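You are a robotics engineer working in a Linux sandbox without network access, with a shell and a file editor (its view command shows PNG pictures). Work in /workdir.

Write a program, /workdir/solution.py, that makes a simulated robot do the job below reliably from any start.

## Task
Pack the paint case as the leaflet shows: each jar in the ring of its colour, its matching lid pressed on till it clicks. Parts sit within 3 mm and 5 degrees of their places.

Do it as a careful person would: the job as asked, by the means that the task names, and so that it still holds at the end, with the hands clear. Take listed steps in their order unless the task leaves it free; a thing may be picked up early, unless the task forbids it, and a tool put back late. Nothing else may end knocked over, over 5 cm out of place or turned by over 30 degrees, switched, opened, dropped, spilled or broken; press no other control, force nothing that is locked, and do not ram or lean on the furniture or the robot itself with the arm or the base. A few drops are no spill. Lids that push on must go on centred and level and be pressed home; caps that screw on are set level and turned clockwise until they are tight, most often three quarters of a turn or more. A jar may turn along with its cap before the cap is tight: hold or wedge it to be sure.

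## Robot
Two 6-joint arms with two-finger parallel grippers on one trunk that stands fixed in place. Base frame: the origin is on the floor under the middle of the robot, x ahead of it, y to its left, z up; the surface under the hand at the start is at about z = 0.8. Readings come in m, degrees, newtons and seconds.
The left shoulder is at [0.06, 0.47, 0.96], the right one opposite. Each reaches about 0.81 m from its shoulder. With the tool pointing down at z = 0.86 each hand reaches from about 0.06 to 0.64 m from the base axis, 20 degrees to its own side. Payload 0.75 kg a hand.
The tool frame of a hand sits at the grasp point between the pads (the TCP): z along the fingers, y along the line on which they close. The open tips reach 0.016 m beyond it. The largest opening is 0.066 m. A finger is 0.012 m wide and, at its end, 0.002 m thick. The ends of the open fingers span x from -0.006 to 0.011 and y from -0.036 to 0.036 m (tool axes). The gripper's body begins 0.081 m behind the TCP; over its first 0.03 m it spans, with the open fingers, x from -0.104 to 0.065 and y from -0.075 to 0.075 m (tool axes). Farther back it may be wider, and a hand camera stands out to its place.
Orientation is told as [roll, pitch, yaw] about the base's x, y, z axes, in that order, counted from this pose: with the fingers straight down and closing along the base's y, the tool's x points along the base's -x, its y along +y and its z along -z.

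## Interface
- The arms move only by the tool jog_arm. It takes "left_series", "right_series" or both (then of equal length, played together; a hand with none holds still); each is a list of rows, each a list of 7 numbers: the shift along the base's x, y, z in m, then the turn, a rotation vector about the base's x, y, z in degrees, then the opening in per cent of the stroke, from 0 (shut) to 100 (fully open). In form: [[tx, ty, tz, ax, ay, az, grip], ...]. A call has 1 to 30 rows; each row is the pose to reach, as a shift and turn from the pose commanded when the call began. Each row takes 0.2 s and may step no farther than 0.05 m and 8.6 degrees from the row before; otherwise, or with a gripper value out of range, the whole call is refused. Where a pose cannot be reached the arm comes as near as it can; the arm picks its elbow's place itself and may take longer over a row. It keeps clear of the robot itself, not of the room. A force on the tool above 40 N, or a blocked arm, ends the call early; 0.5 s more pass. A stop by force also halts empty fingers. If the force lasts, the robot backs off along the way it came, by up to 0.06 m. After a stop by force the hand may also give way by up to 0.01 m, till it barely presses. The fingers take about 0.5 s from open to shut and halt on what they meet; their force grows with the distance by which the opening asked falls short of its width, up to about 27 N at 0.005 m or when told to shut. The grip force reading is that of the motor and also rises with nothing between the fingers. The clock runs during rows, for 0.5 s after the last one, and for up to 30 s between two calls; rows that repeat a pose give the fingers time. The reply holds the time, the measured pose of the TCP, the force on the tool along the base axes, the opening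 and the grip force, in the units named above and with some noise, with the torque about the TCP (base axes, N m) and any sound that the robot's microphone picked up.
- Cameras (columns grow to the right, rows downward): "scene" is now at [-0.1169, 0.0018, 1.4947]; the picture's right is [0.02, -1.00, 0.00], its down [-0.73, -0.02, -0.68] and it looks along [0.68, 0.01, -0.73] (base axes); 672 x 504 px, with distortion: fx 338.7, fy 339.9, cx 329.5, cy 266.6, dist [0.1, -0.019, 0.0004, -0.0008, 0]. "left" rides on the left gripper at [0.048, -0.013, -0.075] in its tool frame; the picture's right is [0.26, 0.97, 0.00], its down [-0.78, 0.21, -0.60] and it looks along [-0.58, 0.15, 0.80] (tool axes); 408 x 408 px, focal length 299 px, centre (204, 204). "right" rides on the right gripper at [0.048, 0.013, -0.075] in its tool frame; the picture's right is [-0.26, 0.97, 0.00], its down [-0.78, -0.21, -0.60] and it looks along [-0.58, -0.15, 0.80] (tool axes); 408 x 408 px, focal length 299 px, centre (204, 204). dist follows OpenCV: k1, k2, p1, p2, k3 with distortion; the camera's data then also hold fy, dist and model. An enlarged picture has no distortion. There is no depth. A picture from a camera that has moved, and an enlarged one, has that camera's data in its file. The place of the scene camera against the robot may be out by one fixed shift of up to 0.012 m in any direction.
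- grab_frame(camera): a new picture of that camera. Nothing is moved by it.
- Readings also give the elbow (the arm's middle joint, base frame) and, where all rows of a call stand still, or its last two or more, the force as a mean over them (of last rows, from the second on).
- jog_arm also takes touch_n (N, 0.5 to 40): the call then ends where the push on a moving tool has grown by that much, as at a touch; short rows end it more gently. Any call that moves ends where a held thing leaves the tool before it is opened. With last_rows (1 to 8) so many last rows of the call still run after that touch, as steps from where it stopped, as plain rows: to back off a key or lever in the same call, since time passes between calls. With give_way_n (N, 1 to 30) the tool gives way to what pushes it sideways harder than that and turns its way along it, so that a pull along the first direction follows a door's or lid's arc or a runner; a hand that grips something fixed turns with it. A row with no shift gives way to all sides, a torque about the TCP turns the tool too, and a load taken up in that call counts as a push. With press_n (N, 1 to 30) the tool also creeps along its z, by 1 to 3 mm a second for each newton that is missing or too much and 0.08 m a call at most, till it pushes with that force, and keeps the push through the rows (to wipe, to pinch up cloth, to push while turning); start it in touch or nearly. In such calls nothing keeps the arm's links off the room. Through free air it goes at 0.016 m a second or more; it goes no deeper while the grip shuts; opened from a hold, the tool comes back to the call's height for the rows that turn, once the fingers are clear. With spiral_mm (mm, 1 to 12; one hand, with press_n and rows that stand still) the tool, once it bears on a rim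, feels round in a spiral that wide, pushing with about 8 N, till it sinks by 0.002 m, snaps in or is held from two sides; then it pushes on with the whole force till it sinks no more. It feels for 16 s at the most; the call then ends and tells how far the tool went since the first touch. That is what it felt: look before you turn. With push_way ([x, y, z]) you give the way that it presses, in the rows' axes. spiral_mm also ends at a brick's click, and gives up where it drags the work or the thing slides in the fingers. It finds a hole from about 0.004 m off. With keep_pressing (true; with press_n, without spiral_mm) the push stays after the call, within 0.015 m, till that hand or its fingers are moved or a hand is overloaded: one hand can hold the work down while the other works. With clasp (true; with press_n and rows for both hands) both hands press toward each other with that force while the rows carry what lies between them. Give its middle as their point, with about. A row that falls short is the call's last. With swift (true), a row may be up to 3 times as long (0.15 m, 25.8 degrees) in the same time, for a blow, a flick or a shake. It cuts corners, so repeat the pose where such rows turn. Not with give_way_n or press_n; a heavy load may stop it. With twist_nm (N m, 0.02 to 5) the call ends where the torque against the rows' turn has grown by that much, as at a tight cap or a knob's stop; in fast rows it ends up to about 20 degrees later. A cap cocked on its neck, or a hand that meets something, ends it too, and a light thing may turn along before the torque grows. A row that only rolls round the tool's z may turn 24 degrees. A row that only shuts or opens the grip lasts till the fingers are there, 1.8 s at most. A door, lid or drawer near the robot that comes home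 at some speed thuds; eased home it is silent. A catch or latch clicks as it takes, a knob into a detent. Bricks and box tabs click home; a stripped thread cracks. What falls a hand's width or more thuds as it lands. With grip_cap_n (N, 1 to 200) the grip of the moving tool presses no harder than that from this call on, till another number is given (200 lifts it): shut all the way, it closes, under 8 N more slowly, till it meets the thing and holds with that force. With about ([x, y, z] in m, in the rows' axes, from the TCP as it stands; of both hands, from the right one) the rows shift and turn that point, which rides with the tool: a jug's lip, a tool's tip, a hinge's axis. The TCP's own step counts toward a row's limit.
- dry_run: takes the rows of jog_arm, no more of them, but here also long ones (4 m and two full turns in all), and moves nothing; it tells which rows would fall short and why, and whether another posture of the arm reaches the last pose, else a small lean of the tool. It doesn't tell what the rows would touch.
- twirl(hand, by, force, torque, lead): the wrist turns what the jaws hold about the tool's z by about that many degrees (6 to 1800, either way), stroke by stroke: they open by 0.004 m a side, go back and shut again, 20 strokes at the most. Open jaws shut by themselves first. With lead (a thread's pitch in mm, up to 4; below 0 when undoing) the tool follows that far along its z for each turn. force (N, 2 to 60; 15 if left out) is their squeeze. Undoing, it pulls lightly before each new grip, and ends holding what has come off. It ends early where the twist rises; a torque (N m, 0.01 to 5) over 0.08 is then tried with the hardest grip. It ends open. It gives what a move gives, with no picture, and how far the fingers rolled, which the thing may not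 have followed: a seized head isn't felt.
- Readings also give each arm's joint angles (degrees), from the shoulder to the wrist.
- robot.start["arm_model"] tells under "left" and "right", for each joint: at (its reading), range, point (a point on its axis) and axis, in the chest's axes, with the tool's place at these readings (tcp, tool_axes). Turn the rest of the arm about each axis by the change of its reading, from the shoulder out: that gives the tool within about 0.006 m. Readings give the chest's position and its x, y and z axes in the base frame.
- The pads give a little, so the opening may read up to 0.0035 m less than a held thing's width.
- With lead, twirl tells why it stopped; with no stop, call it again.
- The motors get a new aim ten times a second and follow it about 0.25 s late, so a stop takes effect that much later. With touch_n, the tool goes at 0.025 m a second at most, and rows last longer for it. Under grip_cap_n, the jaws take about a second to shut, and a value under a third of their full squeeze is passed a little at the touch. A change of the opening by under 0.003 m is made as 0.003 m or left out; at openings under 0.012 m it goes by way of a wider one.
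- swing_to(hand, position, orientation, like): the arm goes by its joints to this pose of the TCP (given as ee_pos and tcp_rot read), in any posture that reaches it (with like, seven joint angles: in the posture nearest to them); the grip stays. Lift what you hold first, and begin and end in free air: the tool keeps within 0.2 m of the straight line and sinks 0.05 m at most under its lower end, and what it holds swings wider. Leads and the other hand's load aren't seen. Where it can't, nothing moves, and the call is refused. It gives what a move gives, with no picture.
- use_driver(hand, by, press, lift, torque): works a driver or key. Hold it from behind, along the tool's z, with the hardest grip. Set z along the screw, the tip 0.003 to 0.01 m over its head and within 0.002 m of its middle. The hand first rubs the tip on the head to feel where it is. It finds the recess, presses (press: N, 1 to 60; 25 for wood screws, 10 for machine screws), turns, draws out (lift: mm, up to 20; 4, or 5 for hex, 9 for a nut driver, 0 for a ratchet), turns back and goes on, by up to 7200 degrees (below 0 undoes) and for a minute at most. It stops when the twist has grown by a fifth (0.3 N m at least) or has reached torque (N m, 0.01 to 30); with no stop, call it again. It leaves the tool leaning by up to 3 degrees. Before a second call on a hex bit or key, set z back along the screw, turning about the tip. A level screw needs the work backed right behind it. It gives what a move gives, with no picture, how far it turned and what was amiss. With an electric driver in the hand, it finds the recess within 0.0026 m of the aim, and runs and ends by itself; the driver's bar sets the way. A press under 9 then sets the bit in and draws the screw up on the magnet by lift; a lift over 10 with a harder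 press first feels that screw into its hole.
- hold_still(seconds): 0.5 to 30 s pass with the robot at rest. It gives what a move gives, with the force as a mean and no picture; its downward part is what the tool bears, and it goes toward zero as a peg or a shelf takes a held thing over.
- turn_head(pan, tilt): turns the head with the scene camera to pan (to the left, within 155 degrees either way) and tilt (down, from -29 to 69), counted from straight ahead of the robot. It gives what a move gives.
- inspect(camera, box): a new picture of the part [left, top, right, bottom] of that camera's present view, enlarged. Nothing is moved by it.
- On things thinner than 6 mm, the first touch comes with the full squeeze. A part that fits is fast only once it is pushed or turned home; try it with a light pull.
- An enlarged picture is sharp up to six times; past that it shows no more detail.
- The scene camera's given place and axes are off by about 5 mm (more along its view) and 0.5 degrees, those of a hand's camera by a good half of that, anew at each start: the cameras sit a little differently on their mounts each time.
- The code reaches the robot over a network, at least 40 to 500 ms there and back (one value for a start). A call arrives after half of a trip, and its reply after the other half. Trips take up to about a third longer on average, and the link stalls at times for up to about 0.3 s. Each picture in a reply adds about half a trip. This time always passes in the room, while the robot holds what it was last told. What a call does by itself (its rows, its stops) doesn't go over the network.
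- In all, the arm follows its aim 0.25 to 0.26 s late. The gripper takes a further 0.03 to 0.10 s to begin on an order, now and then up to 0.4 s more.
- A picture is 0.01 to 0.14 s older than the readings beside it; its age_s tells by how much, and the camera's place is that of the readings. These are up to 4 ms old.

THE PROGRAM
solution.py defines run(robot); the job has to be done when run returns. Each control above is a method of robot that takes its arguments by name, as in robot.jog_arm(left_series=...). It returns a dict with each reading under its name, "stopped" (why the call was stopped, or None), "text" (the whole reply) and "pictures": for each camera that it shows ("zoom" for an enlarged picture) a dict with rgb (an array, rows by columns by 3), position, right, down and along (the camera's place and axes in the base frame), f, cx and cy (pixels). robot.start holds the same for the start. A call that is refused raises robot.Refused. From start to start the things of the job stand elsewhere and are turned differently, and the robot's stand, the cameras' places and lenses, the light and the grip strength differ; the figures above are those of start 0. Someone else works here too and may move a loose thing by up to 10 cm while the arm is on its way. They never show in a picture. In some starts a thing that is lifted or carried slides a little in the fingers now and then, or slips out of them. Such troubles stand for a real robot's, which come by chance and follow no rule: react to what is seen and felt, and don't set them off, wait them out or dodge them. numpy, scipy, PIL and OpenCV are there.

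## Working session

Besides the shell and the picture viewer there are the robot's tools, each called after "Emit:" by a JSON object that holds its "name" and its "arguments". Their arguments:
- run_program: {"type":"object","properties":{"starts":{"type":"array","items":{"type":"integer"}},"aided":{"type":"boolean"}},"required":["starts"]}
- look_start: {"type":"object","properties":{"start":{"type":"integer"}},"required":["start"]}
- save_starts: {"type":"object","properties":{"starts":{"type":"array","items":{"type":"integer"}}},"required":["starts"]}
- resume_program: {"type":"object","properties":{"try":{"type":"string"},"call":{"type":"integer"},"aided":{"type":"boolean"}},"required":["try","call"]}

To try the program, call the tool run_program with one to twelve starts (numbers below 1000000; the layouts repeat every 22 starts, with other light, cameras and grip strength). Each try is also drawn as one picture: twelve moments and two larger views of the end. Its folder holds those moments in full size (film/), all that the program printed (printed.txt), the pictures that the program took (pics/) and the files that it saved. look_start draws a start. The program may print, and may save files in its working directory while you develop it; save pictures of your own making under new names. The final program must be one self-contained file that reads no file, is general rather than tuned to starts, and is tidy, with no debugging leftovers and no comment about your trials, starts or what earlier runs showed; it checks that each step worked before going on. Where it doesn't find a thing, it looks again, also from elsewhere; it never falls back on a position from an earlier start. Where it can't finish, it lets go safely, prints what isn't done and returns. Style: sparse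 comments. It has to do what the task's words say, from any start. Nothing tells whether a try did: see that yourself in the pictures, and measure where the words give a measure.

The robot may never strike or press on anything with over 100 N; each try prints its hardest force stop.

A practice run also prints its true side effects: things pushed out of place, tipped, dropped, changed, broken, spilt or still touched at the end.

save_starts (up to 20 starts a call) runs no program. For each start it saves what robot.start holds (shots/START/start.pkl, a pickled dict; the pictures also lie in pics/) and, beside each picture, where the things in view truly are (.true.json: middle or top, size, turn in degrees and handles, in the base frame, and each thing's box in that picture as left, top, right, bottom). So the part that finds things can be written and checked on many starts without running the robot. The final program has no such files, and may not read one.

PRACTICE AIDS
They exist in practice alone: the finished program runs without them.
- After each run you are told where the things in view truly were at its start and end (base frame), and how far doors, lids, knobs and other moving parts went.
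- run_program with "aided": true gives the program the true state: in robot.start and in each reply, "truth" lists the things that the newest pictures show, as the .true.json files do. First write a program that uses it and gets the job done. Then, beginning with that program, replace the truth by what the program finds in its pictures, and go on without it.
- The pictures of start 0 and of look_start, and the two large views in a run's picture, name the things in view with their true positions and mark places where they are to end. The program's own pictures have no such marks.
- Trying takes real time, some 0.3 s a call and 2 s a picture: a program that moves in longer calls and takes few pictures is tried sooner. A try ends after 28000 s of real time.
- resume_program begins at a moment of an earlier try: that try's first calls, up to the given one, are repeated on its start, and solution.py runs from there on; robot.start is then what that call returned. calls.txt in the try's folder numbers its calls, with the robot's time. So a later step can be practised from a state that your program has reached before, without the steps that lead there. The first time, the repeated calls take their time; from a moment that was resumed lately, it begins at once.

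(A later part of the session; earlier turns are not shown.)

```bash
cd /workdir && cat src/f_arm* src/g_find* src/h_plan*
```

```text
# ---------------------------------------------------------------- arms

DOWN = np.diag([-1.0, 1.0, -1.0])
RANGES = np.array([(-175, 175), (-104, 70), (2, 178), (-175, 175), (-105, 126), (-175, 175)]) * DEG
UPPER, FORE, WRIST = np.hypot(.06, .3), .3, .1997
CROOK = np.arctan2(.06, .3)
STRETCH = .597
OPEN = .066
STIFFNESS = np.array([43, 265, 227, 22, 37, 10])
FLEX = spread(.4 * MM, .2 * DEG)


def pointing(yaw, lean=0.0):
    return rz(yaw) @ ry(-lean) @ DOWN


def chain(side, q):
    """The frames of the six joints and the tool's."""
    steps = ((rz(side * q[0]), (.06, -.47 * side, .96)), (ry(q[1]), (0, 0, 0)), (ry(q[2]), (.06, 0, .3)),
             (rz(side * q[3]), (0, 0, FORE)), (ry(q[4]), (0, 0, 0)), (rz(side * q[5]), (0, 0, 0)),
             (None, (0, 0, WRIST)))
    return list(itertools.accumulate((pose(*step) for step in steps), np.matmul))


def solve(side, T):
    """Joint angles for tool poses, elbow up and wrist bent down, and the span from shoulder to wrist."""
    R = T[..., :3, :3]
    x, y, h = np.moveaxis(T[..., :3, 3] - WRIST * R[..., 2] - (.06, -.47 * side, .96), -1, 0)
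    waist, span = np.arctan2(y, x), np.sqrt(x ** 2 + y ** 2 + h ** 2)
    reach = np.minimum(span, STRETCH + .006)
    bend = np.arccos(np.clip((reach ** 2 - UPPER ** 2 - FORE ** 2) / (2 * UPPER * FORE), -1, 1))
    upper = np.arccos(np.clip(h / reach, -1, 1)) - np.arctan2(FORE * np.sin(bend), UPPER + FORE * np.cos(bend))
    cw, sw, cp, sp = np.cos(waist), np.sin(waist), np.cos(upper + bend), np.sin(upper + bend)
    back = np.stack([cw * cp, sw * cp, -sp, -sw, cw, 0 * cw, cw * sp, sw * sp, cp], -1).reshape(R.shape)
    M = back @ R
    return np.stack([side * waist, upper - CROOK, bend + CROOK, side * np.arctan2(M[..., 1, 2], M[..., 0, 2]),
                     np.arccos(np.clip(M[..., 2, 2], -1, 1)), side * np.arctan2(M[..., 2, 1], -M[..., 2, 0])], -1), span


class Arm:
    """One arm. Joint angles are as read; poses are where the tool is believed truly to be."""

    def __init__(self, robot, name, belief):
        self.robot, self.name, self.belief = robot, name, belief
        self.side = -1 if name == 'left' else 1
        self.base = Part(belief, np.eye(4), spread(1 * MM, .1 * DEG))
        self.errors = Part(belief, np.eye(4), spread(1.5 * DEG, 1.5 * DEG))
        self.flex = Part(belief, np.eye(4), FLEX)
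        self.q, self.width, self.grip = None, OPEN, OPEN
        self.load, self.hold, self.clicked = None, None, False
        self.read(robot.start)
        self.given_mount = inv(chain(self.side, self.q)[-1]) @ camera_pose(robot.start['pictures'][name])
        self.mount = Part(belief, self.given_mount, spread(np.array([2, 2, 4]) * MM, .3 * DEG))
        self.band = np.array([.1, .7, .45, .25, .18, .07]) * DEG
        self.slack, self.aim = np.zeros(6), self.q

    def read(self, reply):
        roll, pitch, yaw = np.array(reply[self.name + '_tcp_rot']) * DEG
        self.width = reply[self.name + '_width']
        self.clicked |= any(sound in reply.get('text', '') for sound in ('snap', 'click'))
        self.note(pose(rz(yaw) @ ry(pitch) @ rx(roll) @ DOWN, reply[self.name + '_ee_pos']))

    def note(self, reading):
        q = solve(self.side, reading)[0]
        if self.q is not None:
            moved = np.linalg.norm(q - self.q) / DEG
            keep = np.exp(-moved / 40)
            self.flex.value = twist(untwist(self.flex.value) * keep)
            self.flex.fade(keep, FLEX * (1 - keep ** 2))
            self.errors.loosen(.008 * DEG * moved ** .5, .008 * DEG * moved ** .5)
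        self.q = q

    def links(self, q):
        return [self.base.value @ F for F in chain(self.side, q + untwist(self.errors.value))]

    def at(self, q):
        return self.links(q)[-1] @ self.flex.value

    @property
    def pose(self):
        return self.at(self.q)

    def frame(self):
        *joints, T = self.links(self.q)
        J = self.base.after(self.belief.origin())[1]
        axes = np.array([F[:3, 1] if i in (1, 2, 4) else F[:3, 2] * self.side for i, F in enumerate(joints)])
        J[:, self.errors.span] = np.c_[np.cross([F[:3, 3] for F in joints], axes), axes].T
        return self.flex.after((T, J))

    def solve(self, T):
        q, span = solve(self.side, inv(self.base.value) @ T @ inv(self.flex.value))
        return q - untwist(self.errors.value), span

    def line(self, A, B, step):
        n = int(np.ceil(max(gap(A, B)[0] / step, gap(A, B)[1] / (200 * step), 1)))
        return list(self.solve(np.array([between(A, B, (k + 1) / n) for k in range(n)]))[0])

    def jog(self, aims):
        """Commands joint angles, a row each; returns the reply of the last call made."""
        reply = None
        for first in range(0, len(aims), 30):
            start, rows = chain(self.side, self.aim)[-1], []
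            for q in aims[first:first + 30]:
                T = chain(self.side, q)[-1]
                rows.append(np.r_[T[:3, 3] - start[:3, 3], rotvec(T[:3, :3] @ start[:3, :3].T) / DEG,
                                  np.clip(100 * self.grip / OPEN, 0, 100)].tolist())
            reply = self.robot.jog_arm(**{self.name + '_series': rows})
            self.aim = q
            self.read(reply)
            if reply['stopped']:
                self.anchor(0 * self.slack)
                break
        return reply

    def anchor(self, slack):
        self.slack, self.aim = slack, self.q + slack

    def follow(self, path, free=True):
        """Leads the joints along a path, each ahead by its friction. In free air, a miss is put down to the aim."""
        aims, last = [], self.aim - self.slack
        before = self.aim
        for q in path:
            self.slack = np.clip(self.slack + 8 * (q - last), -self.band, self.band)
            shift, turn = gap(*(chain(self.side, a)[-1] for a in (before, q + self.slack)))
            n = int(np.ceil(max(shift / .042, turn / (7.5 * DEG), 1)))
            aims += [before + (q + self.slack - before) * (k + 1) / n for k in range(n)]
            last, before = q, aims[-1]
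        reply = self.jog(aims)
        if reply['stopped']:
            raise Trouble(f'the {self.name} arm was stopped: {reply["stopped"]}')
        if free:
            self.anchor(self.slack)
        return reply

    def straight(self, T, step=10 * MM, free=True):
        return self.follow(self.line(self.at(self.aim - self.slack), T, step), free)

    def run_up(self, T, way, length):
        """A path to a pose along a way, which draws back first so that each joint arrives from a known side."""
        start = shifted(T, -way * length)
        first, q = self.solve(start)[0], self.solve(T)[0]
        sign = np.where(q - first + [0, .1 * DEG, 0, 0, 0, 0] < 0, -1, 1)
        back = first - sign * np.array([.3, .25, .3, .6, .6, .6]) * DEG
        return [back, back, first] + self.line(start, T, max(2.5 * MM, length / 6))

    def give(self, force):
        """How far the joints' aims must lead for the tool to press straight down with this force."""
        J = self.frame()[1][:, self.errors.span]
        torque = -force * (J[:3] + np.cross(J[3:].T, carry(self.pose, PINCH)).T)[2]
        return torque / STIFFNESS + np.clip(4 * torque / STIFFNESS, -self.band, self.band)

    def squeeze(self, width):
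        self.grip = np.clip(width, 0, OPEN)
        return self.jog([self.aim] * 2)

    def screens(self, own):
        """The shapes by which the arm hides things, from its own camera or from another."""
        links, T = self.links(self.q), self.pose
        bones = [pose(aligning(UP, unit(links[i + 1][:3, 3] - links[i][:3, 3])), links[i][:3, 3]) for i in (1, 2)]
        return [(finger_shape(self.width), T, -.8 * MM)] + (
            [] if own else [(HAND_SHAPE, T, -3 * MM)] + [(LINK_SHAPE, B, 0) for B in bones])


# ---------------------------------------------------------------- finding things

def find_rings(pic, eye):
    """The pose of the case that best puts its six rings on rings of their colours."""
    step = 3 * MM
    x, y = np.meshgrid(np.arange(.15, .8, step), np.arange(-.6, .6, step), indexing='ij')
    hsv = pic.colour(pic.project(carry(inv(eye), np.stack([x, y, 0 * x + TABLE + INSERT * MM], -1))))
    ring = abs(np.hypot(*np.mgrid[-10:11, -10:11]) * step - 22 * MM) < 3 * MM
    kernel = ring / ring.sum() - ~ring / (~ring).sum()
    maps = {c: cv2.filter2D(likeness(hsv, PAINT[c]), -1, kernel) for c in RINGS}
    found = []
    for yaw in np.arange(0, 360, 2) * DEG:
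        total = sum(np.roll(maps[c], -np.rint(rz(yaw)[:2, :2] @ at * MM / step).astype(int), (0, 1))
                    for c, at in RINGS.items())
        found.append((total.max(), yaw, total.argmax()))
    _, yaw, k = max(found)
    return pose(rz(yaw), (x.flat[k], y.flat[k], TABLE))


def postures(thing, yaw):
    """The ways in which a thing may rest, the upright ones first."""
    step = 8 * MM / thing.shape.radius
    if not thing.grips:
        return [rz(yaw + a) for a in ([0] if thing.shape.round else np.arange(-3, 4) * step)], []
    turns = np.arange(0, 2 * np.pi / thing.turns, step) if thing.turns else [0]
    fallen = [] if thing.turns == 2 else [(20, 6), (52, 8), (90, 12)]
    return [rz(a) for a in turns], [rz(2 * np.pi * k / n) @ rx(lean * DEG) @ rz(a) for lean, n in fallen
                                    for k in range(n) for a in (turns if lean < 45 else [0])]


def resting(shape, R, xy, ground):
    """The pose of a shape turned by R, with its middle over xy and its lowest point on the ground."""
    return pose(R, np.r_[xy - (R @ shape.middle)[:2], ground - (shape.cloud @ R[2]).min()])


class Search:
    """Slides templates of a shape over a picture, in which what is accounted for counts little."""

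    def __init__(self, pic, eye, shape, taken, stray, ground):
        self.pic, self.eye, self.shape, self.stray, self.ground = pic, eye, shape, stray, ground
        paints = [cv2.GaussianBlur(likeness(pic.hsv[::2, ::2], p), (0, 0), 1) for p in shape.paints]
        self.maps = np.array([np.where(taken, .28, m) for m in paints] + [np.where(taken, .15, m) for m in pic.ridges])
        self.sight = Sight(pic, shape, eye[2, :3])

    def seeds(self, places):
        """The places around which there is enough of the shape's paint."""
        paint = self.maps[np.bincount(np.searchsorted(self.shape.paints, self.shape.patches[:, 6])).argmax()]
        paint = cv2.dilate(cv2.GaussianBlur(paint, (0, 0), 5), np.ones((51, 51), np.uint8))
        X = carry(inv(self.eye), np.c_[places, np.full(len(places), TABLE + self.shape.middle[2])])
        uv = self.pic.project(X)
        return places[self.pic.holds(uv) & (X[:, 2] > .05) & (sample(paint, uv / 2) > .3)]

    def match(self, R, xy, reach):
        """The best score of a posture within reach of a place, and its pose."""
        pic, shape = self.pic, self.shape
        T = inv(self.eye) @ resting(shape, R, xy, self.ground(xy))
        E, edge, normal = self.sight.outline(T, 90)
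        skin, paint, weight = self.sight.skin(T, 70)
        if len(E) < 20 or len(skin) < 10:
            return 0.0, self.eye @ T
        outer = (E[:, 10] == OUTSIDE) * E[:, 11] * np.isin(E[:, 9], shape.paints)
        way = np.rint(np.arctan2(normal[:, 1], normal[:, 0]) * 8 / np.pi).astype(int) % 8
        layer = np.r_[np.searchsorted(shape.paints, np.r_[paint, E[:, 9] * (outer > 0)]), len(shape.paints) + way]
        weight = np.r_[weight / weight.sum(), -.5 * outer / (outer.sum() + 1e-9), 2.5 * E[:, 11] / E[:, 11].sum()]
        centre = carry(T, shape.middle)
        n = int(reach * pic.f / centre[2] / 4) + 1
        steps = np.arange(-n, n + 1) * 2
        j, i = (np.clip(np.rint(v / 2).astype(int)[:, None] + steps, 0, size - 1)
                for v, size in zip(np.r_[skin, edge + normal * 6, edge].T, self.maps.shape[:0:-1]))
        score = np.tensordot(weight, self.maps[layer[:, None, None], i[:, :, None], j[:, None]], 1)
        row, column = np.unravel_index(score.argmax(), score.shape)
        ray = self.eye[:3, :3] @ pic.ray(pic.project(centre) + 2 * steps[[column, row]])
        way = self.eye[:3, :3] @ centre
        B = shifted(self.eye @ T, ray * way[2] / ray[2] - way)
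        return float(score.max()) - 3 * self.stray(B), B

    def candidates(self, places, upright, fallen):
        def best(Rs, xy, reach):
            return max((self.match(R, xy, reach) for R in Rs), key=lambda m: m[0])

        spots = []
        for _, T in sorted((best(upright + fallen[-12::3], xy, 44 * MM) for xy in self.seeds(places)), key=lambda m: -m[0]):
            xy = carry(T, self.shape.middle)[:2]
            if len(spots) < 5 and all(np.linalg.norm(xy - other) > 20 * MM for other in spots):
                spots.append(xy)
        spots += [xy + (dx, 0) for xy in spots[:1] for dx in (-.033, .033)]
        groups = [upright] + [list(g) for _, g in itertools.groupby(fallen, lambda R: round(R[2, 2], 2))]
        found = sorted((best(Rs, xy, 18 * MM) for xy in spots for Rs in groups), key=lambda m: -m[0])
        return [T for score, T in found[:7] if score > found[0][0] - .8]


# ---------------------------------------------------------------- planning

NEVER, CROWDED, RELAY = 1e3, 6, 3
TAKE, LET_GO = 6 * MM, 4 * MM
LEANS = np.array([0] + [sign * a for a in (8, 16, 24, 32, 40, 48, 56, 70, 80, 90, 100, 112) for sign in (1, -1)]) * DEG


class Terrain:
    """The heights of what stands on the table, widened by three margins."""
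    CELL, CORNER, CELLS = 2 * MM, np.array([0, -.9]), np.array([480, 900])

    def __init__(self, clouds):
        z = np.zeros(self.CELLS, np.float32)
        for X in clouds:
            np.maximum.at(z, self.cell(X), X[:, 2])
        self.tight, self.wide, self.far = (
            cv2.dilate(z, cv2.getStructuringElement(cv2.MORPH_ELLIPSE if n > 3 else cv2.MORPH_RECT, (n, n)))
            for n in (3, 9, 25))

    def cell(self, X):
        return tuple(np.moveaxis(np.clip(((X[..., :2] - self.CORNER) / self.CELL).astype(int), 0, self.CELLS - 1), -1, 0))

    def shortfall(self, X):
        """How much higher these points would have to be to clear all that stands near them."""
        return (np.maximum(self.far[self.cell(X)], TABLE + .03) - X[..., 2]).max()

    def cost(self, T, width, ground):
        """How badly the gripper crowds things at these poses."""
        P = hand_points(width)
        X = P @ T[:, :3, :3].transpose(0, 2, 1) + T[:, None, :3, 3]
        cell, z, body = self.cell(X), X[..., 2], P[:, 2] < -.065
        hard = np.where(body, self.wide[cell] + 3 * MM, self.tight[cell]) - z
        soft = np.where(body, self.far[cell] + 12 * MM, self.wide[cell] + 2 * MM) - z
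        low = (ground + np.where(body, 12 * MM, 1 * MM) - z).max(1)
        return (ramp(soft.max(1), 0, 10 * MM) * 1.5 + ramp(low, -1.5 * MM, 0) * .3 + (low > 0) * NEVER
                + (hard.max(1) > 0) * (CROWDED + 1000 * hard.max(1)))


def strain(arm, T):
    """How awkward these tool poses are for an arm."""
    q, span = arm.solve(T)
    inside = ((q > RANGES[:, 0] + 5 * DEG) & (q < RANGES[:, 1] - 5 * DEG)).all(-1)
    ok = inside & (span < STRETCH - .002) & (span > .22) & (q[..., 4] > 10 * DEG) & (abs(q[..., 3]) < 130 * DEG)
    lean = np.arccos(np.clip(-T[..., 2, 2], -1, 1))
    return (NEVER * ~ok + 1.5 * ramp(span, .545, STRETCH) ** 2 + 2 * ramp(q[..., 4], 35 * DEG, 10 * DEG) ** 2
            + .3 * (q[..., 5] / np.pi) ** 2 + (q[..., 5] / np.pi) ** 8 + .4 * (lean / (30 * DEG)) ** 2)


def backed(T, distance):
    return shifted(T, -T[..., :3, 2] * distance)


def spins(thing):
    n = thing.turns or 36
    return np.array([pose(rz(2 * np.pi * k / n)) for k in range(n)])


def levelled(thing, B):
    """A round thing's pose, turned about its axis so that its y lies level."""
    return B if thing.turns or tilt(B) < DEG else B @ pose(rz(heading(B[2])))


def ground_under(thing, B):
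    """How high the wood beside a resting thing may be: one that leans does so on a board's edge."""
    return carry(B, thing.shape.cloud)[:, 2].min() + (BOARD - MM if tilt(B) > 7 * DEG else 0)


class Grasp:
    """A way to hold a thing, but for a turn about the thing's axis."""

    def __init__(self, along, height, width, penalty, lean):
        R = pointing(0, lean)
        self.tool = pose(R, np.array([along, 0, height]) * MM - R @ PINCH)
        self.width = width * MM
        self.cost = penalty + .3 * min(abs(lean) / (30 * DEG), 2) ** 2


def ease(arm, T, opening, terrain, ground):
    """The cost of bringing the gripper to each of these poses."""
    cost = np.maximum(strain(arm, T), strain(arm, raised(backed(T, 25 * MM), 20 * MM)) - .5) + 3 * T[..., 2, 1] ** 2
    ok = cost < NEVER
    if ok.any():
        cost[ok] += terrain.cost(T[ok], min(opening, OPEN), ground)
    return cost


def rate(arm, thing, B, margin, terrain):
    """The cost of each grasp, in each of its spins, of a thing that rests at B; and the tool's poses."""
    tools = levelled(thing, B) @ spins(thing) @ np.array([g.tool for g in thing.grips])[:, None]
    widths, costs = np.array([g.width for g in thing.grips]), np.zeros(tools.shape[:2])
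    for width in set(widths):
        costs[widths == width] = ease(arm, tools[widths == width], width + 2 * margin, terrain, ground_under(thing, B))
    return costs, tools


class Route:
    """The cheapest way for a thing to the first of some stops; at the others it may be set down and taken anew."""

    def __init__(self, arms, thing, stops, terrain):
        self.arms, self.thing, self.stops, self.terrain = arms, thing, stops, terrain
        self.own = np.array([g.cost for g in thing.grips])
        rates = np.array([[rate(arm, thing, B, LET_GO, terrain)[0].min(1) for arm in arms] for B, _ in stops])
        tolls = np.array([toll for _, toll in stops])
        self.resting = np.where(np.arange(len(stops)) == 0, 0, np.inf)
        for _ in range(4):
            self.held = (rates + self.resting[:, None, None]).min(0)
            self.resting[1:] = (tolls + (rates + self.own + self.held).min((1, 2)))[1:]

    def start(self):
        """The cost of the whole way from where the thing rests, the arm that takes it and the grasp's number."""
        total = self.own + self.held + [rate(arm, self.thing, self.thing.pose, TAKE, self.terrain)[0].min(1)
                                        for arm in self.arms]
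        a, g = np.unravel_index(total.argmin(), total.shape)
        return total.min(), self.arms[a], g

    def next_stop(self, arm):
        """For the thing as it is held: the cost of the rest of the way, the stop's number and the spin."""
        thing = self.thing
        total = np.array([value + ease(arm, B @ spins(thing) @ inv(thing.value), arm.width + 2 * LET_GO,
                                       self.terrain, ground_under(thing, B) - 1.5 * MM)
                          for (B, _), value in zip(self.stops, self.resting)])
        stop, spin = np.unravel_index(total.argmin(), total.shape)
        return total.min(), stop, spins(thing)[spin]
```

```bash
cd /workdir && cat src/i_cell*
```

```text
# ---------------------------------------------------------------- looking and moving

def grasps(*rows):
    return [Grasp(*row, lean) for row in rows for lean in LEANS]


def rest_doubt(T, shift):
    """How well the pose of a thing is known that has been seen resting, upright or not."""
    lean = (1.5 if tilt(T) < 5 * DEG else 9) * DEG
    A = adjoint(pose(T[:3, :3].T))
    return A @ spread([shift, shift, 4 * MM], [lean, lean, 5 * DEG]) @ A.T


class Cell:
    """The robot and what it knows of the table."""

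    def __init__(self, robot):
        self.robot, self.belief = robot, Belief()
        self.arms = [Arm(robot, name, self.belief) for name in ('left', 'right')]
        self.head = Part(self.belief, np.eye(4), spread(8 * MM, .4 * DEG))
        self.gains = {camera: np.ones(3) for camera in [None] + self.arms}
        self.overview, self.map, self.things = None, None, {}
        self.case = self.add('case', case_shape())
        self.add('mill', mill_shape())
        self.add('rack', rack_shape())
        self.add('muller', muller_shape(), 0, grasps((0, 58, 28.4, 0)))
        self.add('bottle', bottle_shape(), 0, grasps((0, 76, 21.6, 0), (0, 40, 42.6, 1)))
        self.add('soap', soap_shape(), 4, grasps((0, 48, 42, 0), (0, 32, 42, .5)))
        self.add('cup', cup_shape(), 0, grasps((0, 48, 45.6, 0), (0, 32, 45, .5)))
        for name, length, paint in (('dark divider', 141, 'walnut'), ('pale divider', 125, 'birch')):
            self.add(name, divider_shape(length, paint, paint == 'birch'), 2,
                     grasps((37.5 - length / 2, 28, 6, 0), (-18, 28, 6, .4), (25, 28, 6, .8)))
        colours = sorted(RINGS, key=lambda c: c in ('white', 'black'))
        for colour in colours:
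            self.add(colour + ' jar', jar_shape(colour), 0, grasps((0, 27, 36, 0), (0, 31, 36, .3), (0, 13, 36, .6)))
        for colour in colours:
            self.add(colour + ' lid', lid_shape(colour), 0, grasps((0, 6.5, 38, 0), (0, 8, 38, .2), (0, 9.5, 38, .6)))

    def add(self, name, *details):
        self.things[name] = Thing(self.belief, name, *details)
        return self.things[name]

    def other(self, arm):
        return self.arms[arm is self.arms[0]]

    def known(self, but=None):
        return [t for t in self.things.values() if t.known and t is not but]

    def terrain(self, *but):
        standing = [t for t in self.things.values() if t.holder not in self.arms and t not in but]
        return Terrain([carry(B, t.shape.cloud) for t in standing for B in ([t.pose] if t.known else t.hints[:1])])

    def eye(self, pic):
        return pic.arm.mount.after(pic.arm.frame()) if pic.arm else self.head.after(self.belief.origin())

    def picture(self, shots, arm=None):
        return Picture(shots, self.gains[arm], arm)

    def balance(self, pic):
        """Sets a camera's colour balance by the case's grey insert, and gives the picture anew."""
        T = inv(self.eye(pic)[0]) @ self.case.pose
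        uv, paint, _ = self.sight(pic, self.case, T).skin(T, 9999)
        if (paint == PAINT['grey']).sum() > 40:
            self.gains[pic.arm] *= GREY / np.median(sample(pic.rgb, uv[paint == PAINT['grey']]), 0)
        return self.picture(pic.shots, pic.arm)

    def hand_picture(self, arm):
        arm.flex.loosen(.2 * MM, .03 * DEG)
        return self.picture([self.robot.grab_frame(camera=arm.name)['pictures'][arm.name]], arm)

    def pixel(self, X):
        """Where points lie in the scene camera's whole, distorted picture."""
        view, X = self.overview, carry(inv(self.head.value), np.atleast_2d(X))
        K = np.array([[view['f'], 0, view['cx']], [0, view.get('fy', view['f']), view['cy']], [0, 0, 1]])
        return cv2.projectPoints(X, np.zeros(3), np.zeros(3), K, np.array(view.get('dist', [0.0] * 5)))[0][:, 0]

    def zoom(self, uv):
        size = np.array(self.overview['rgb'].shape[1::-1])
        half = size / 2 * np.clip((np.ptp(uv, axis=0) / size).max(), 1 / 6, 1)
        middle = np.clip((uv.min(0) + uv.max(0)) / 2, half, size - half)
        return self.robot.inspect(camera='scene', box=np.r_[middle - half, middle + half].tolist())['pictures']['zoom']

    def scene_picture(self, point, reach):
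        around = reach * np.array([[.7, 0, 0], [-.7, 0, 0], [0, 1, 0], [0, -1, 0]])
        return self.picture([self.zoom(self.pixel(point + around))])

    def hands(self, pic):
        return [screen for arm in self.arms for screen in arm.screens(arm is pic.arm)]

    def sight(self, pic, thing, T):
        back = inv(self.eye(pic)[0])
        screens = [(shape, back @ S, slack) for shape, S, slack in self.hands(pic)]
        centre = carry(T, thing.shape.middle)
        for other in self.known(thing):
            S = back @ other.pose
            X = carry(S, other.shape.middle)
            aside = np.linalg.norm(X - centre * np.clip(X @ centre / (centre @ centre), 0, 1))
            if aside < thing.shape.radius + other.shape.radius:
                near = other is self.case or other.holder is thing or thing.holder is other.holder is self.case
                screens.append((other.shape, S, .3 * MM if near else -.7 * MM))
        return Sight(pic, thing.shape, back[:3, 2], screens)

    def observe(self, pic, *things):
        """Refines things in a picture. For each: True if it is there, False if not, None if it is out of sight."""
        verdicts = []
        for thing in things:
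            T, H, S = self.belief.relate(self.eye(pic), thing.frame())
            sight = self.sight(pic, thing, T)
            edges = sight.outline(T)[0]
            if len(edges) < 22 or edges[:, 11].sum() < 8:
                verdicts.append(None)
                continue
            d, info, share = sight.locate(T, S)
            odd = d @ np.linalg.solve(S, d) > 20
            if share < .72 or odd:
                slip = self.slip(thing)
                wide = sight.locate(T, S + slip)
                if wide[2] > share + (-.03 if odd else .12) and sight.painted(T @ twist(wide[0])) > .3:
                    thing.fade(1, slip)
                    S, (d, info, share) = S + slip, wide
            there = share > .7 or share > .3 and sight.painted(T @ twist(d)) > .28
            if there:
                blur, depth = .12 * MM / thing.shape.radius, np.r_[inv(T)[:3, 3], 0, 0, 0]
                self.belief.learn(H, S, d, info, spread(.12 * MM, blur) + 3 * blur ** 2 * np.outer(depth, depth))
            trace(self, pic, thing, sight, T, d, S, share, there)
            verdicts.append(there)
        return verdicts

    def slip(self, thing):
        """How far a thing may have been shifted unnoticed and still be recognised."""
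        if thing.holder in self.arms:
            A = adjoint(inv(thing.value) @ pose(None, PINCH))
            return A @ spread(np.array([3, .5, 4]) * MM, np.array([2, 9, 2]) * DEG) @ A.T
        return spread(4 * MM, 6 * DEG) if thing.grips else spread([5 * MM, 5 * MM, 0], [0, 0, 1.5 * DEG])

    def taken(self, pic, but):
        """At half size, the parts of a picture that show known things."""
        mask, back = np.zeros(pic.hsv[::2, ::2].shape[:2], np.float32), inv(self.eye(pic)[0])
        for other in self.known(but):
            X = carry(back @ other.pose, other.shape.cloud)
            if other.grips and X[:, 2].min() > .02:
                cv2.fillConvexPoly(mask, cv2.convexHull((pic.project(X) / 2).astype(np.int32)), 1)
        return mask

    def search(self, pic, thing):
        """Looks for a thing all over a picture. What a hand's camera finds is checked in the view from above."""
        case, stray = self.case.pose, self.straying(thing)
        near, far = (-.14, .15) if thing.last is None else (-.21, .22)
        u, v = np.mgrid[-.63:.64:.07, near:far if thing.grips else .3:.07].reshape(2, -1)
        search = Search(pic, self.eye(pic)[0], thing.shape, self.taken(pic, thing), stray, self.ground)
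        poses = search.candidates(carry(case, np.c_[u, v, 0 * u])[:, :2], *postures(thing, heading(case[:, 0])))
        found = []
        for B in poses + thing.hints:
            merit, _, B = self.judge(pic, thing, B)
            if pic.arm and merit > .2:
                second, weight, _ = self.judge(self.map, thing, B)
                merit = (merit + second) / (1 + weight)
            found.append((merit - .03 * tilt(B) ** .5 - .3 * self.clashes(thing, B) - stray(B), B))
        found.sort(key=lambda f: -f[0])
        trace_search(self, thing, found, pic)
        if not pic.arm:
            thing.hints = [B for merit, B in found[:4] if merit > .2]
        for merit, B in found[:1]:
            if merit > (.42 if thing.grips else .25):
                thing.put(B, rest_doubt(B, 3 * MM), self.case if self.in_case(B[:2, 3]) else None)
                if not self.observe(pic, thing)[0]:
                    thing.holder, thing.known = None, False
                elif pic.arm:
                    self.observe(self.map, thing)
                thing.checked = bool(pic.arm)
        return thing.known

    def judge(self, pic, thing, B):
        """The merit of a pose for a thing in a picture, the most that its view allows, and that pose refined."""
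        eye, shape = self.eye(pic)[0], thing.shape
        T = inv(eye) @ B
        sight = self.sight(pic, thing, T)
        if len(sight.outline(T)[0]) < 22:
            return 0, 0, B
        d, _, share = sight.locate(T, rest_doubt(B, 3 * MM if pic.arm else 2 * MM), np.inf)
        T = T @ twist(d)
        shown = len(sight.outline(T, 9999)[0]) / max(len(Sight(pic, shape, UP).outline(T, 9999)[0]), 1)
        most = pic.holds(pic.project(carry(T, shape.cloud))).mean() ** .5 * shown ** .35
        return most * share * sight.painted(T) ** .5 * (1 - .5 * shape.round * sight.spilt(T)), most, eye @ T

    def in_case(self, xy):
        return (abs(carry(inv(self.case.pose), np.r_[xy, TABLE])[:2]) < self.case.shape.hi[:2]).all()

    def ground(self, xy):
        if not self.in_case(xy):
            return TABLE + BOARD / 2
        return TABLE + (INSERT if carry(inv(self.case.pose), np.r_[xy, TABLE])[0] < 28 * MM else FLOOR) * MM

    def straying(self, thing):
        """How unlikely a place is for a thing: it is expected where it was, or else near its like."""
        like = [t.pose[:2, 3] for t in self.known(thing) if t.kind == thing.kind and not t.holder]
        near = [thing.last] if thing.last is not None else like if thing.grips else []
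        reach = .06 if thing.kind == 'divider' else .15

        def stray(B):
            xy = B[:2, 3]
            away = min((ramp(np.linalg.norm(xy - other), reach, 3 * reach) for other in near), default=0)
            refuted = sum(np.linalg.norm(xy - other) < 15 * MM for other in thing.refuted)
            return .2 * away + .08 * min(refuted, 2) + self.in_case(xy) * (.08 if thing.handled else .3)
        return stray

    def clashes(self, thing, B):
        X = carry(B, thing.shape.middle)
        return any((abs(carry(inv(t.pose), X) - t.shape.middle) < (t.shape.hi - t.shape.lo) / 2 - 3 * MM).all()
                   for t in self.known(thing) if t is not self.case)

    def panorama(self):
        """The whole table in one sharp picture."""
        for arm in self.arms:
            self.park(arm)
        width = self.overview['rgb'].shape[1]
        far, near = self.pixel([(.78, 0, TABLE + .05), (.2, 0, TABLE)])[:, 1]
        us, vs = np.linspace(18, width - 18, 5), np.linspace(far, near, 3)
        return self.picture([self.zoom(np.array([[us[i] - 4, vs[k] - 4], [us[i + 1] + 4, vs[k + 1] + 4]]))
                             for i in range(4) for k in range(2)])

    def find_case(self, pic):
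        self.case.loosen([1 * MM, 1 * MM, 0], [0, 0, .3 * DEG])
        if not (self.case.known and self.observe(pic, self.case)[0]):
            self.case.put(find_rings(pic, self.eye(pic)[0]), spread([8 * MM, 8 * MM, .3 * MM], [.001, .001, .03]))
            self.case.known = bool(self.observe(pic, self.case)[0])
        return self.case.known

    def take_stock(self, pic):
        """Checks the known things in a picture of the table and looks for the others."""
        self.map = pic
        if not self.find_case(pic):
            raise Trouble('the case is not to be seen')
        for thing in self.known(self.case):
            if not thing.holder and self.observe(pic, thing)[0] is False:
                thing.forget()
        for thing in 2 * list(self.things.values()):
            if not thing.known:
                self.search(pic, thing)

    def calibrate(self, pic):
        """Finds where a hand's camera sits from the open fingers in its picture."""
        arm = pic.arm
        T, H, S = self.belief.relate(self.eye(pic), arm.frame())
        sight = Sight(pic, finger_shape(arm.width), self.eye(pic)[0][2, :3])
        d, info, share = sight.locate(T, S, np.inf)
        if share > .4:
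            self.belief.learn(H, S, d, info, spread(.3 * MM, .1 * DEG))

    def travel(self, arm, T):
        """Takes the hand over everything to a pose."""
        A, terrain = arm.pose, self.terrain()
        P = hand_points(max(arm.width, arm.grip))
        if arm.load:
            P = np.vstack([P, carry(arm.load.value, arm.load.shape.cloud[::3])])
        for rise in np.arange(0, .2, .015):
            z = min(A[2, 3], T[2, 3]) + rise
            A2, T2 = raised(A, max(z - A[2, 3], 0)), raised(T, max(z - T[2, 3], 0))
            qa, qb = arm.solve(A2)[0], arm.solve(T2)[0]
            n = int(np.ceil(max(gap(A2, T2)[0] / .028, abs(qb - qa).max() / (6 * DEG)))) + 2
            s = np.arange(1, n + 1) / n
            across = [qa + (qb - qa) * k for k in s - .1 * np.sin(2 * np.pi * s)]
            X = np.array([carry(arm.at(q), P) for q in [qa] + across])
            if terrain.shortfall(X) < -14 * MM:
                break
        up = arm.line(A, A2, .02) if A2[2, 3] > A[2, 3] else []
        down = arm.line(T2, T, .015) if T2[2, 3] > T[2, 3] else []
        arm.follow(up + across + down)

    def hover(self, arm, T):
        """Takes the empty hand to a pose, or as far above it as is safe."""
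        short = self.terrain().shortfall(carry(T, hand_points(arm.grip)))
        self.travel(arm, raised(T, max(short + 10 * MM, 0)))

    def view(self, arm, point, yaw):
        """A picture of a point by a hand's camera, if possible with the hand turned to yaw."""
        yaws = np.arange(-180, 180, 15) * DEG
        sight = carry(arm.mount.value, UP * .27)
        T = np.array([pose(R, point - R @ sight) for lean in (0, 12, 24) for R in (pointing(a, lean * DEG) for a in yaws)])
        self.hover(arm, T[np.argmin(strain(arm, T) + np.tile(wrap(yaws - yaw) ** 2, 3))])
        return self.hand_picture(arm)

    def roughness(self, xy, radius):
        """How little a spot looked like bare, level wood in the last picture of the table, from 0 to 1."""
        offsets = np.mgrid[-1:1:21j, -1:1:21j].reshape(2, -1).T
        P = xy + offsets[np.hypot(*offsets.T) <= 1] * radius
        uv = self.map.project(carry(inv(self.head.value), np.c_[P, np.full(len(P), TABLE + BOARD / 2)]))
        hsv = self.map.colour(uv)
        dark, bright = np.percentile(hsv[:, 2], [3, 97])
        return max(ramp(dark / (bright + 1e-6), .82, .62), ramp(likeness(hsv, PAINT['wood']).mean(), .9, .7))

    def park(self, arm):
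        home = pose(pointing(0), (.3, -.5 * arm.side, 1.12))
        if gap(arm.pose, home)[0] > .05:
            self.travel(arm, home)
```

```bash
cd /workdir && sed -n 1,290p src/j_job.py
```

```text
# ---------------------------------------------------------------- the job

STEPS = [['pale divider'], ['dark divider'], ['muller'], ['bottle'], ['cup'], ['soap'],
         [c + ' jar' for c in RINGS], [c + ' lid' for c in RINGS]]
LID_SEAT = 37
# Heights above its place at which a part can catch on the way down, in mm.
CATCHES = {'pale divider': [RIM - FLOOR], 'dark divider': [40, RIM - FLOOR, 20], 'tool': [40],
           'jar': [INSERT - FLOOR], 'lid': [46 - LID_SEAT]}


class Lost(Trouble):
    """A thing is not where it was believed to be."""


class Aim:
    """Where to try next to get a thing in, given where it has caught so far."""
    GRID = np.mgrid[-6:7, -6:7].reshape(2, -1).T * .25 * MM

    def __init__(self, place):
        self.place, self.drift = place, np.zeros(2)
        self.odds = np.exp(-(self.GRID ** 2).sum(1) / MM ** 2)

    def at(self, height):
        return shifted(self.place(), np.r_[self.GRID[self.odds.argmax()] - self.drift, height])

    def missed(self, B):
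        miss = (B - self.place())[:2, 3]
        self.drift = np.clip(self.drift + .3 * (miss - self.GRID[self.odds.argmax()]), -MM, MM)
        self.odds *= 1 - .6 * np.exp(-((self.GRID - miss) ** 2).sum(1) / (.65 * MM) ** 2)


class Packer(Cell):
    def __init__(self, robot):
        super().__init__(robot)
        self.route, self.origin, self.outlook, self.closed = None, None, 0, set()
        self.mishaps = Trouble, robot.Refused

    def jar_of(self, thing):
        return [self.things[thing.name.replace('lid', 'jar')]] if thing.kind == 'lid' else []

    def mate(self, thing):
        """The part in the case that a thing has to fit onto, if any."""
        mates = [self.things['pale divider']] if thing.name == 'dark divider' else self.jar_of(thing)
        return [t for t in mates if t.holder is self.case]

    def goal(self, thing):
        """Where a thing belongs. It goes by its mate, once that stands in the case."""
        word = thing.name.split()[0]
        xy = (CROSSING, 0) if thing.kind == 'divider' else BAYS.get(word) or RINGS[word]
        place = np.r_[xy, FLOOR + LID_SEAT * (thing.kind == 'lid')] * MM
        for mate in self.mate(thing):
            off = carry(mate.value, UP * mate.shape.hi[2] * .9)[:2] - place[:2]
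            place[:2] += off if thing.kind == 'lid' else np.clip(.7 * off, -.6 * MM, .6 * MM)
        return self.case.pose @ pose(rz(np.pi / 2 * (word == 'dark')), place)

    def misfit(self, thing):
        """How far a thing is from its place: sideways, upward and in angle."""
        E = inv(self.goal(thing)) @ thing.pose
        shift = carry(E, thing.shape.middle) - thing.shape.middle
        yaw = wrap(heading(E[:, 0]) * thing.turns) / max(thing.turns, 1)
        return np.hypot(*shift[:2]), shift[2], np.hypot(tilt(E), yaw)

    def placed(self, thing):
        if not thing.known or thing.holder in self.arms:
            return False
        aside, above, askew = self.misfit(thing)
        if thing.kind == 'lid':
            return aside < 3 * MM and above < 6 * MM and askew < 9 * DEG
        return aside < 2.4 * MM and above < (3 if thing.kind == 'divider' else 5) * MM and askew < 4 * DEG

    def done(self, thing):
        if thing.kind == 'lid':
            return thing in self.closed
        return self.placed(thing) or any(thing in self.jar_of(lid) for lid in self.closed)

    # ------------------------------------------------------------ looking

    def begin(self):
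        for arm in self.arms:
            self.calibrate(self.picture([self.robot.start['pictures'][arm.name]], arm))
            self.park(arm)
        for tilt_down in (50, 56, 44):
            self.aim_head(0, tilt_down)
            if self.find_case(pic := self.panorama()):
                break
        else:
            raise Trouble('the case was not found')
        self.take_stock(self.balance(pic))
        for arm in self.arms:
            self.get_bearings(arm)
        for thing in self.things.values():
            if thing.grips and (not thing.known or self.doubtful(thing)):
                self.attempt(self.seek, thing)

    def aim_head(self, pan, tilt_down):
        self.robot.turn_head(pan=pan, tilt=tilt_down)
        self.overview = self.robot.grab_frame(camera='scene')['pictures']['scene']
        self.head.reset(camera_pose(self.overview), spread(8 * MM, .4 * DEG))

    def get_bearings(self, arm):
        """Learns the errors of an arm from views of the case."""
        sightings = 0
        for yaw in (15, 65, 40, -10, 90):
            point = carry(self.case.pose, np.array([-40 + 20 * arm.side, 0, INSERT]) * MM)
            pic = self.view(arm, point, arm.side * yaw * DEG)
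            sightings += bool(self.observe(pic, self.case)[0])
            if sightings == 2:
                self.balance(pic)
                return self.park(arm)
        raise Trouble(f'the {arm.name} camera does not show the case')

    def lose(self, thing):
        """Forgets where a thing is; if it was near its place, it may well be in it."""
        near = gap(thing.pose, self.goal(thing))[0] < .08
        thing.forget()
        thing.hints = [self.goal(thing)] * int(near)

    def doubtful(self, thing):
        return not thing.checked and (tilt(thing.pose) > 6 * DEG or thing.last is not None)

    def seek(self, thing):
        """Looks for a thing with the hands' cameras: where it seems to be, where it was, and along the table."""
        if thing.known:
            thing.hints, thing.holder, thing.known = [thing.pose] + thing.hints, None, False
        stray, spots = self.straying(thing), []
        along = [self.case.pose @ pose(None, (u, v, 0)) for u in (-.27, .25, -.42, .38, 0) for v in (-.06, .07)]
        likely = [B[:2, 3] for B in thing.hints] + ([] if thing.last is None else [thing.last])
        for xy in likely + [B[:2, 3] for B in sorted(along, key=stray)]:
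            if all(np.linalg.norm(xy - other) > 50 * MM for other in spots):
                spots.append(xy)
        for xy in spots[:1] + spots:
            arm = self.arms[int(xy[1] < 0)]
            self.park(self.other(arm))
            self.outlook = (self.outlook + 50) % 110
            if self.search(self.view(arm, np.r_[xy, TABLE + .02], arm.side * (self.outlook - 30) * DEG), thing):
                return
        thing.refuted += [B[:2, 3] for B in thing.hints[:1]]
        raise Lost(f'the {thing.name} was not found')

    def look(self, arm, thing, scene=True):
        """Checks the case and a thing in or over it, with the hand's camera and from above."""
        things = [self.case] + [mate for mate in self.mate(thing) if thing.holder is arm] + [thing]
        self.case.loosen([.2 * MM, .2 * MM, 0], [0, 0, .05 * DEG])
        if thing.holder is arm:
            thing.fade(1, self.slip(thing) * .1 ** 2)
        verdicts = [self.observe(self.hand_picture(arm), *things)]
        if scene or not all(verdicts[0]):
            verdicts.append(self.observe(self.scene_picture(thing.pose[:3, 3], .11), *things))
        if not any(v[0] for v in verdicts):
            raise Lost('the case is not where it was')
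        if not any(v[-1] for v in verdicts):
            if thing.holder is not arm:
                self.lose(thing)
            raise Lost(f'the {thing.name} is not to be seen')

    # ------------------------------------------------------------ taking

    def plan(self, thing):
        terrain = self.terrain(thing, *self.jar_of(thing))
        stops = [(self.goal(thing), 0)]
        route = Route(self.arms, thing, stops, terrain)
        held = thing.holder in self.arms
        if (route.next_stop(thing.holder) if held else route.start())[0] > RELAY + 1:
            if not held:
                self.map = self.panorama()
            route = Route(self.arms, thing, stops + self.spare_spots(thing, terrain, tilt(thing.pose) > 40 * DEG), terrain)
        return route

    def spare_spots(self, thing, terrain, lying):
        """Poses on free wood in which a thing can be set down for a while, each with its cost."""
        if thing.kind == 'divider':
            return []
        reach = thing.shape.hi[0] + (12 if lying else 8) * MM
        u, v = np.mgrid[-.5:.51:.02, -.135:.1:.015].reshape(2, -1)
        outside = (abs(u) > .17 + reach) | (abs(v) > .085 + reach)
        rim = reach * np.array([rz(a)[0] for a in np.arange(12) * np.pi / 6])
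        free = [(self.roughness(X[:2], reach + 6 * MM) + 2 * (terrain.far[terrain.cell(X + rim)] > 0).mean(), X[:2])
                for X in carry(self.case.pose, np.c_[u, v, 0 * u][outside])
                if not terrain.wide[terrain.cell(X + rim)].any()]
        spots = []
        for rough, xy in sorted(free, key=lambda f: f[0]):
            if rough < 1 and all(np.linalg.norm(xy - other) > 45 * MM for _, other in spots):
                spots.append((rough, xy))
        turns = [rz(heading(self.case.pose[:, 0]) + k * np.pi / 6) for k in range(3 if thing.turns else 1)]
        turns += [rz(k * np.pi / 4) @ ry(np.pi / 2) for k in range(8 * lying)]
        return [(resting(thing.shape, R, xy, TABLE), RELAY + rough) for rough, xy in spots[:30] for R in turns]

    def sight_for_grasp(self, arm, thing, number):
        """Sees a thing with the hand's camera and gives the tool's pose for a grasp of it."""
        pic = self.hand_picture(arm)
        near = [t for t in self.known(thing) if t.grips and not t.holder and gap(t.pose, thing.pose)[0] < .075]
        thing.loosen(1 * MM, 1 * DEG)
        if not self.observe(pic, thing, *near)[0]:
            thing.forget(refuted=not thing.checked)
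            raise Lost(f'the {thing.name} is not where it was')
        B = thing.pose
        if tilt(B) < 6 * DEG:
            middle = pose(None, thing.shape.middle)
            thing.value = thing.value @ middle @ pose(aligning(UP, B[2, :3])) @ inv(middle)
        costs, tools = rate(arm, thing, thing.pose, TAKE, self.terrain(thing, *self.jar_of(thing)))
        turns = np.array([gap(T, arm.pose)[1] for T in tools[number]])
        spin = np.argmin(costs[number] + 3 * turns)
        if costs[number, spin] > NEVER or turns[spin] > 45 * DEG:
            raise Trouble(f'the {thing.name} has to be taken in another way')
        return tools[number, spin]

    def fetch(self, thing):
        self.route = self.plan(thing)
        cost, arm, number = self.route.start()
        grasp = thing.grips[number]
        note(self, 'fetch', thing, arm, cost, grasp)
        if cost > 2 * CROWDED and not thing.checked:
            return self.seek(thing)
        if cost > NEVER:
            thing.forget(refuted=True)
            raise Lost(f'the {thing.name} is out of reach')
        self.park(self.other(arm))
        costs, tools = rate(arm, thing, thing.pose, TAKE, self.route.terrain)
        arm.grip = min(grasp.width + 2 * TAKE, OPEN)
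        self.hover(arm, backed(tools[number, costs[number].argmin()], 60 * MM))
        arm.straight(backed(self.sight_for_grasp(arm, thing, number), 28 * MM))
        T = self.sight_for_grasp(arm, thing, number)
        for short in (18, 6):
            arm.straight(backed(T, short * MM), 5 * MM)
        arm.straight(T, 2 * MM, free=False)
        note(self, 'grasp', thing, arm, T)
        arm.squeeze(grasp.width - 10 * MM)
        if abs(arm.width + 1.2 * MM - grasp.width) > 3 * MM:
            arm.squeeze(grasp.width + 2 * TAKE)
            thing.loosen(3 * MM, 5 * DEG)
            raise Trouble(f'the fingers did not close well on the {thing.name}')
        self.origin = T @ inv(grasp.tool)
        thing.put(self.origin, spread(1 * MM, 1.2 * DEG), arm)
        arm.load, arm.hold, thing.handled = thing, arm.width, True
        arm.anchor(arm.slack)
        arm.straight(raised(arm.pose, 45 * MM), 5 * MM)
        self.check_hold(arm)
        thing.fade(1, self.slip(thing) * .3 ** 2)
        self.observe(self.hand_picture(arm), thing)

    def check_hold(self, arm):
        thing = arm.load
        if arm.width < arm.hold - min(6 * MM, arm.hold * .6):
            arm.load = None
            self.lose(thing)
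            raise Lost(f'the {thing.name} has slipped from the fingers')

    # ------------------------------------------------------------ putting

    def deliver(self, arm):
        thing = arm.load
        cost, stop, spin = self.route.next_stop(arm)
        if cost > NEVER or stop == 0 and cost > RELAY + 2:
            self.route = self.plan(thing)
            cost, stop, spin = self.route.next_stop(arm)
        note(self, 'deliver', thing, arm, cost, stop)
        if cost > NEVER:
            self.set_down(arm, self.origin)
            raise Trouble(f'the {thing.name} has to be taken in another way')
        if stop == 0:
            self.insert(arm, lambda: self.goal(thing) @ spin)
        else:
            self.set_down(arm, self.route.stops[stop][0] @ spin)

    def carry_to(self, arm, B, step=2.5 * MM, free=False):
        """Moves the held thing straight to a pose; returns how far above that it stays."""
        arm.straight(B @ inv(arm.load.value), step, free)
        self.check_hold(arm)
        return arm.load.pose[2, 3] - B[2, 3]

    def arrive(self, arm, B):
        arm.follow(arm.run_up(B @ inv(arm.load.value), -UP, 8 * MM))
        self.check_hold(arm)

    def set_down(self, arm, B):
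        thing = arm.load
        self.travel(arm, raised(B, 30 * MM) @ inv(thing.value))
        self.check_hold(arm)
        self.observe(self.hand_picture(arm), self.case, thing)
        self.observe(self.scene_picture(thing.pose[:3, 3], .11), thing)
        self.arrive(arm, raised(B, 15 * MM))
        self.sink(arm, lambda: B, BOARD + 4 * MM)
        self.release(arm, None)
        if not self.observe(self.hand_picture(arm), thing)[0]:
            thing.forget()
            raise Lost(f'the {thing.name} has not stayed where it was set down')

    def insert(self, arm, place):
```

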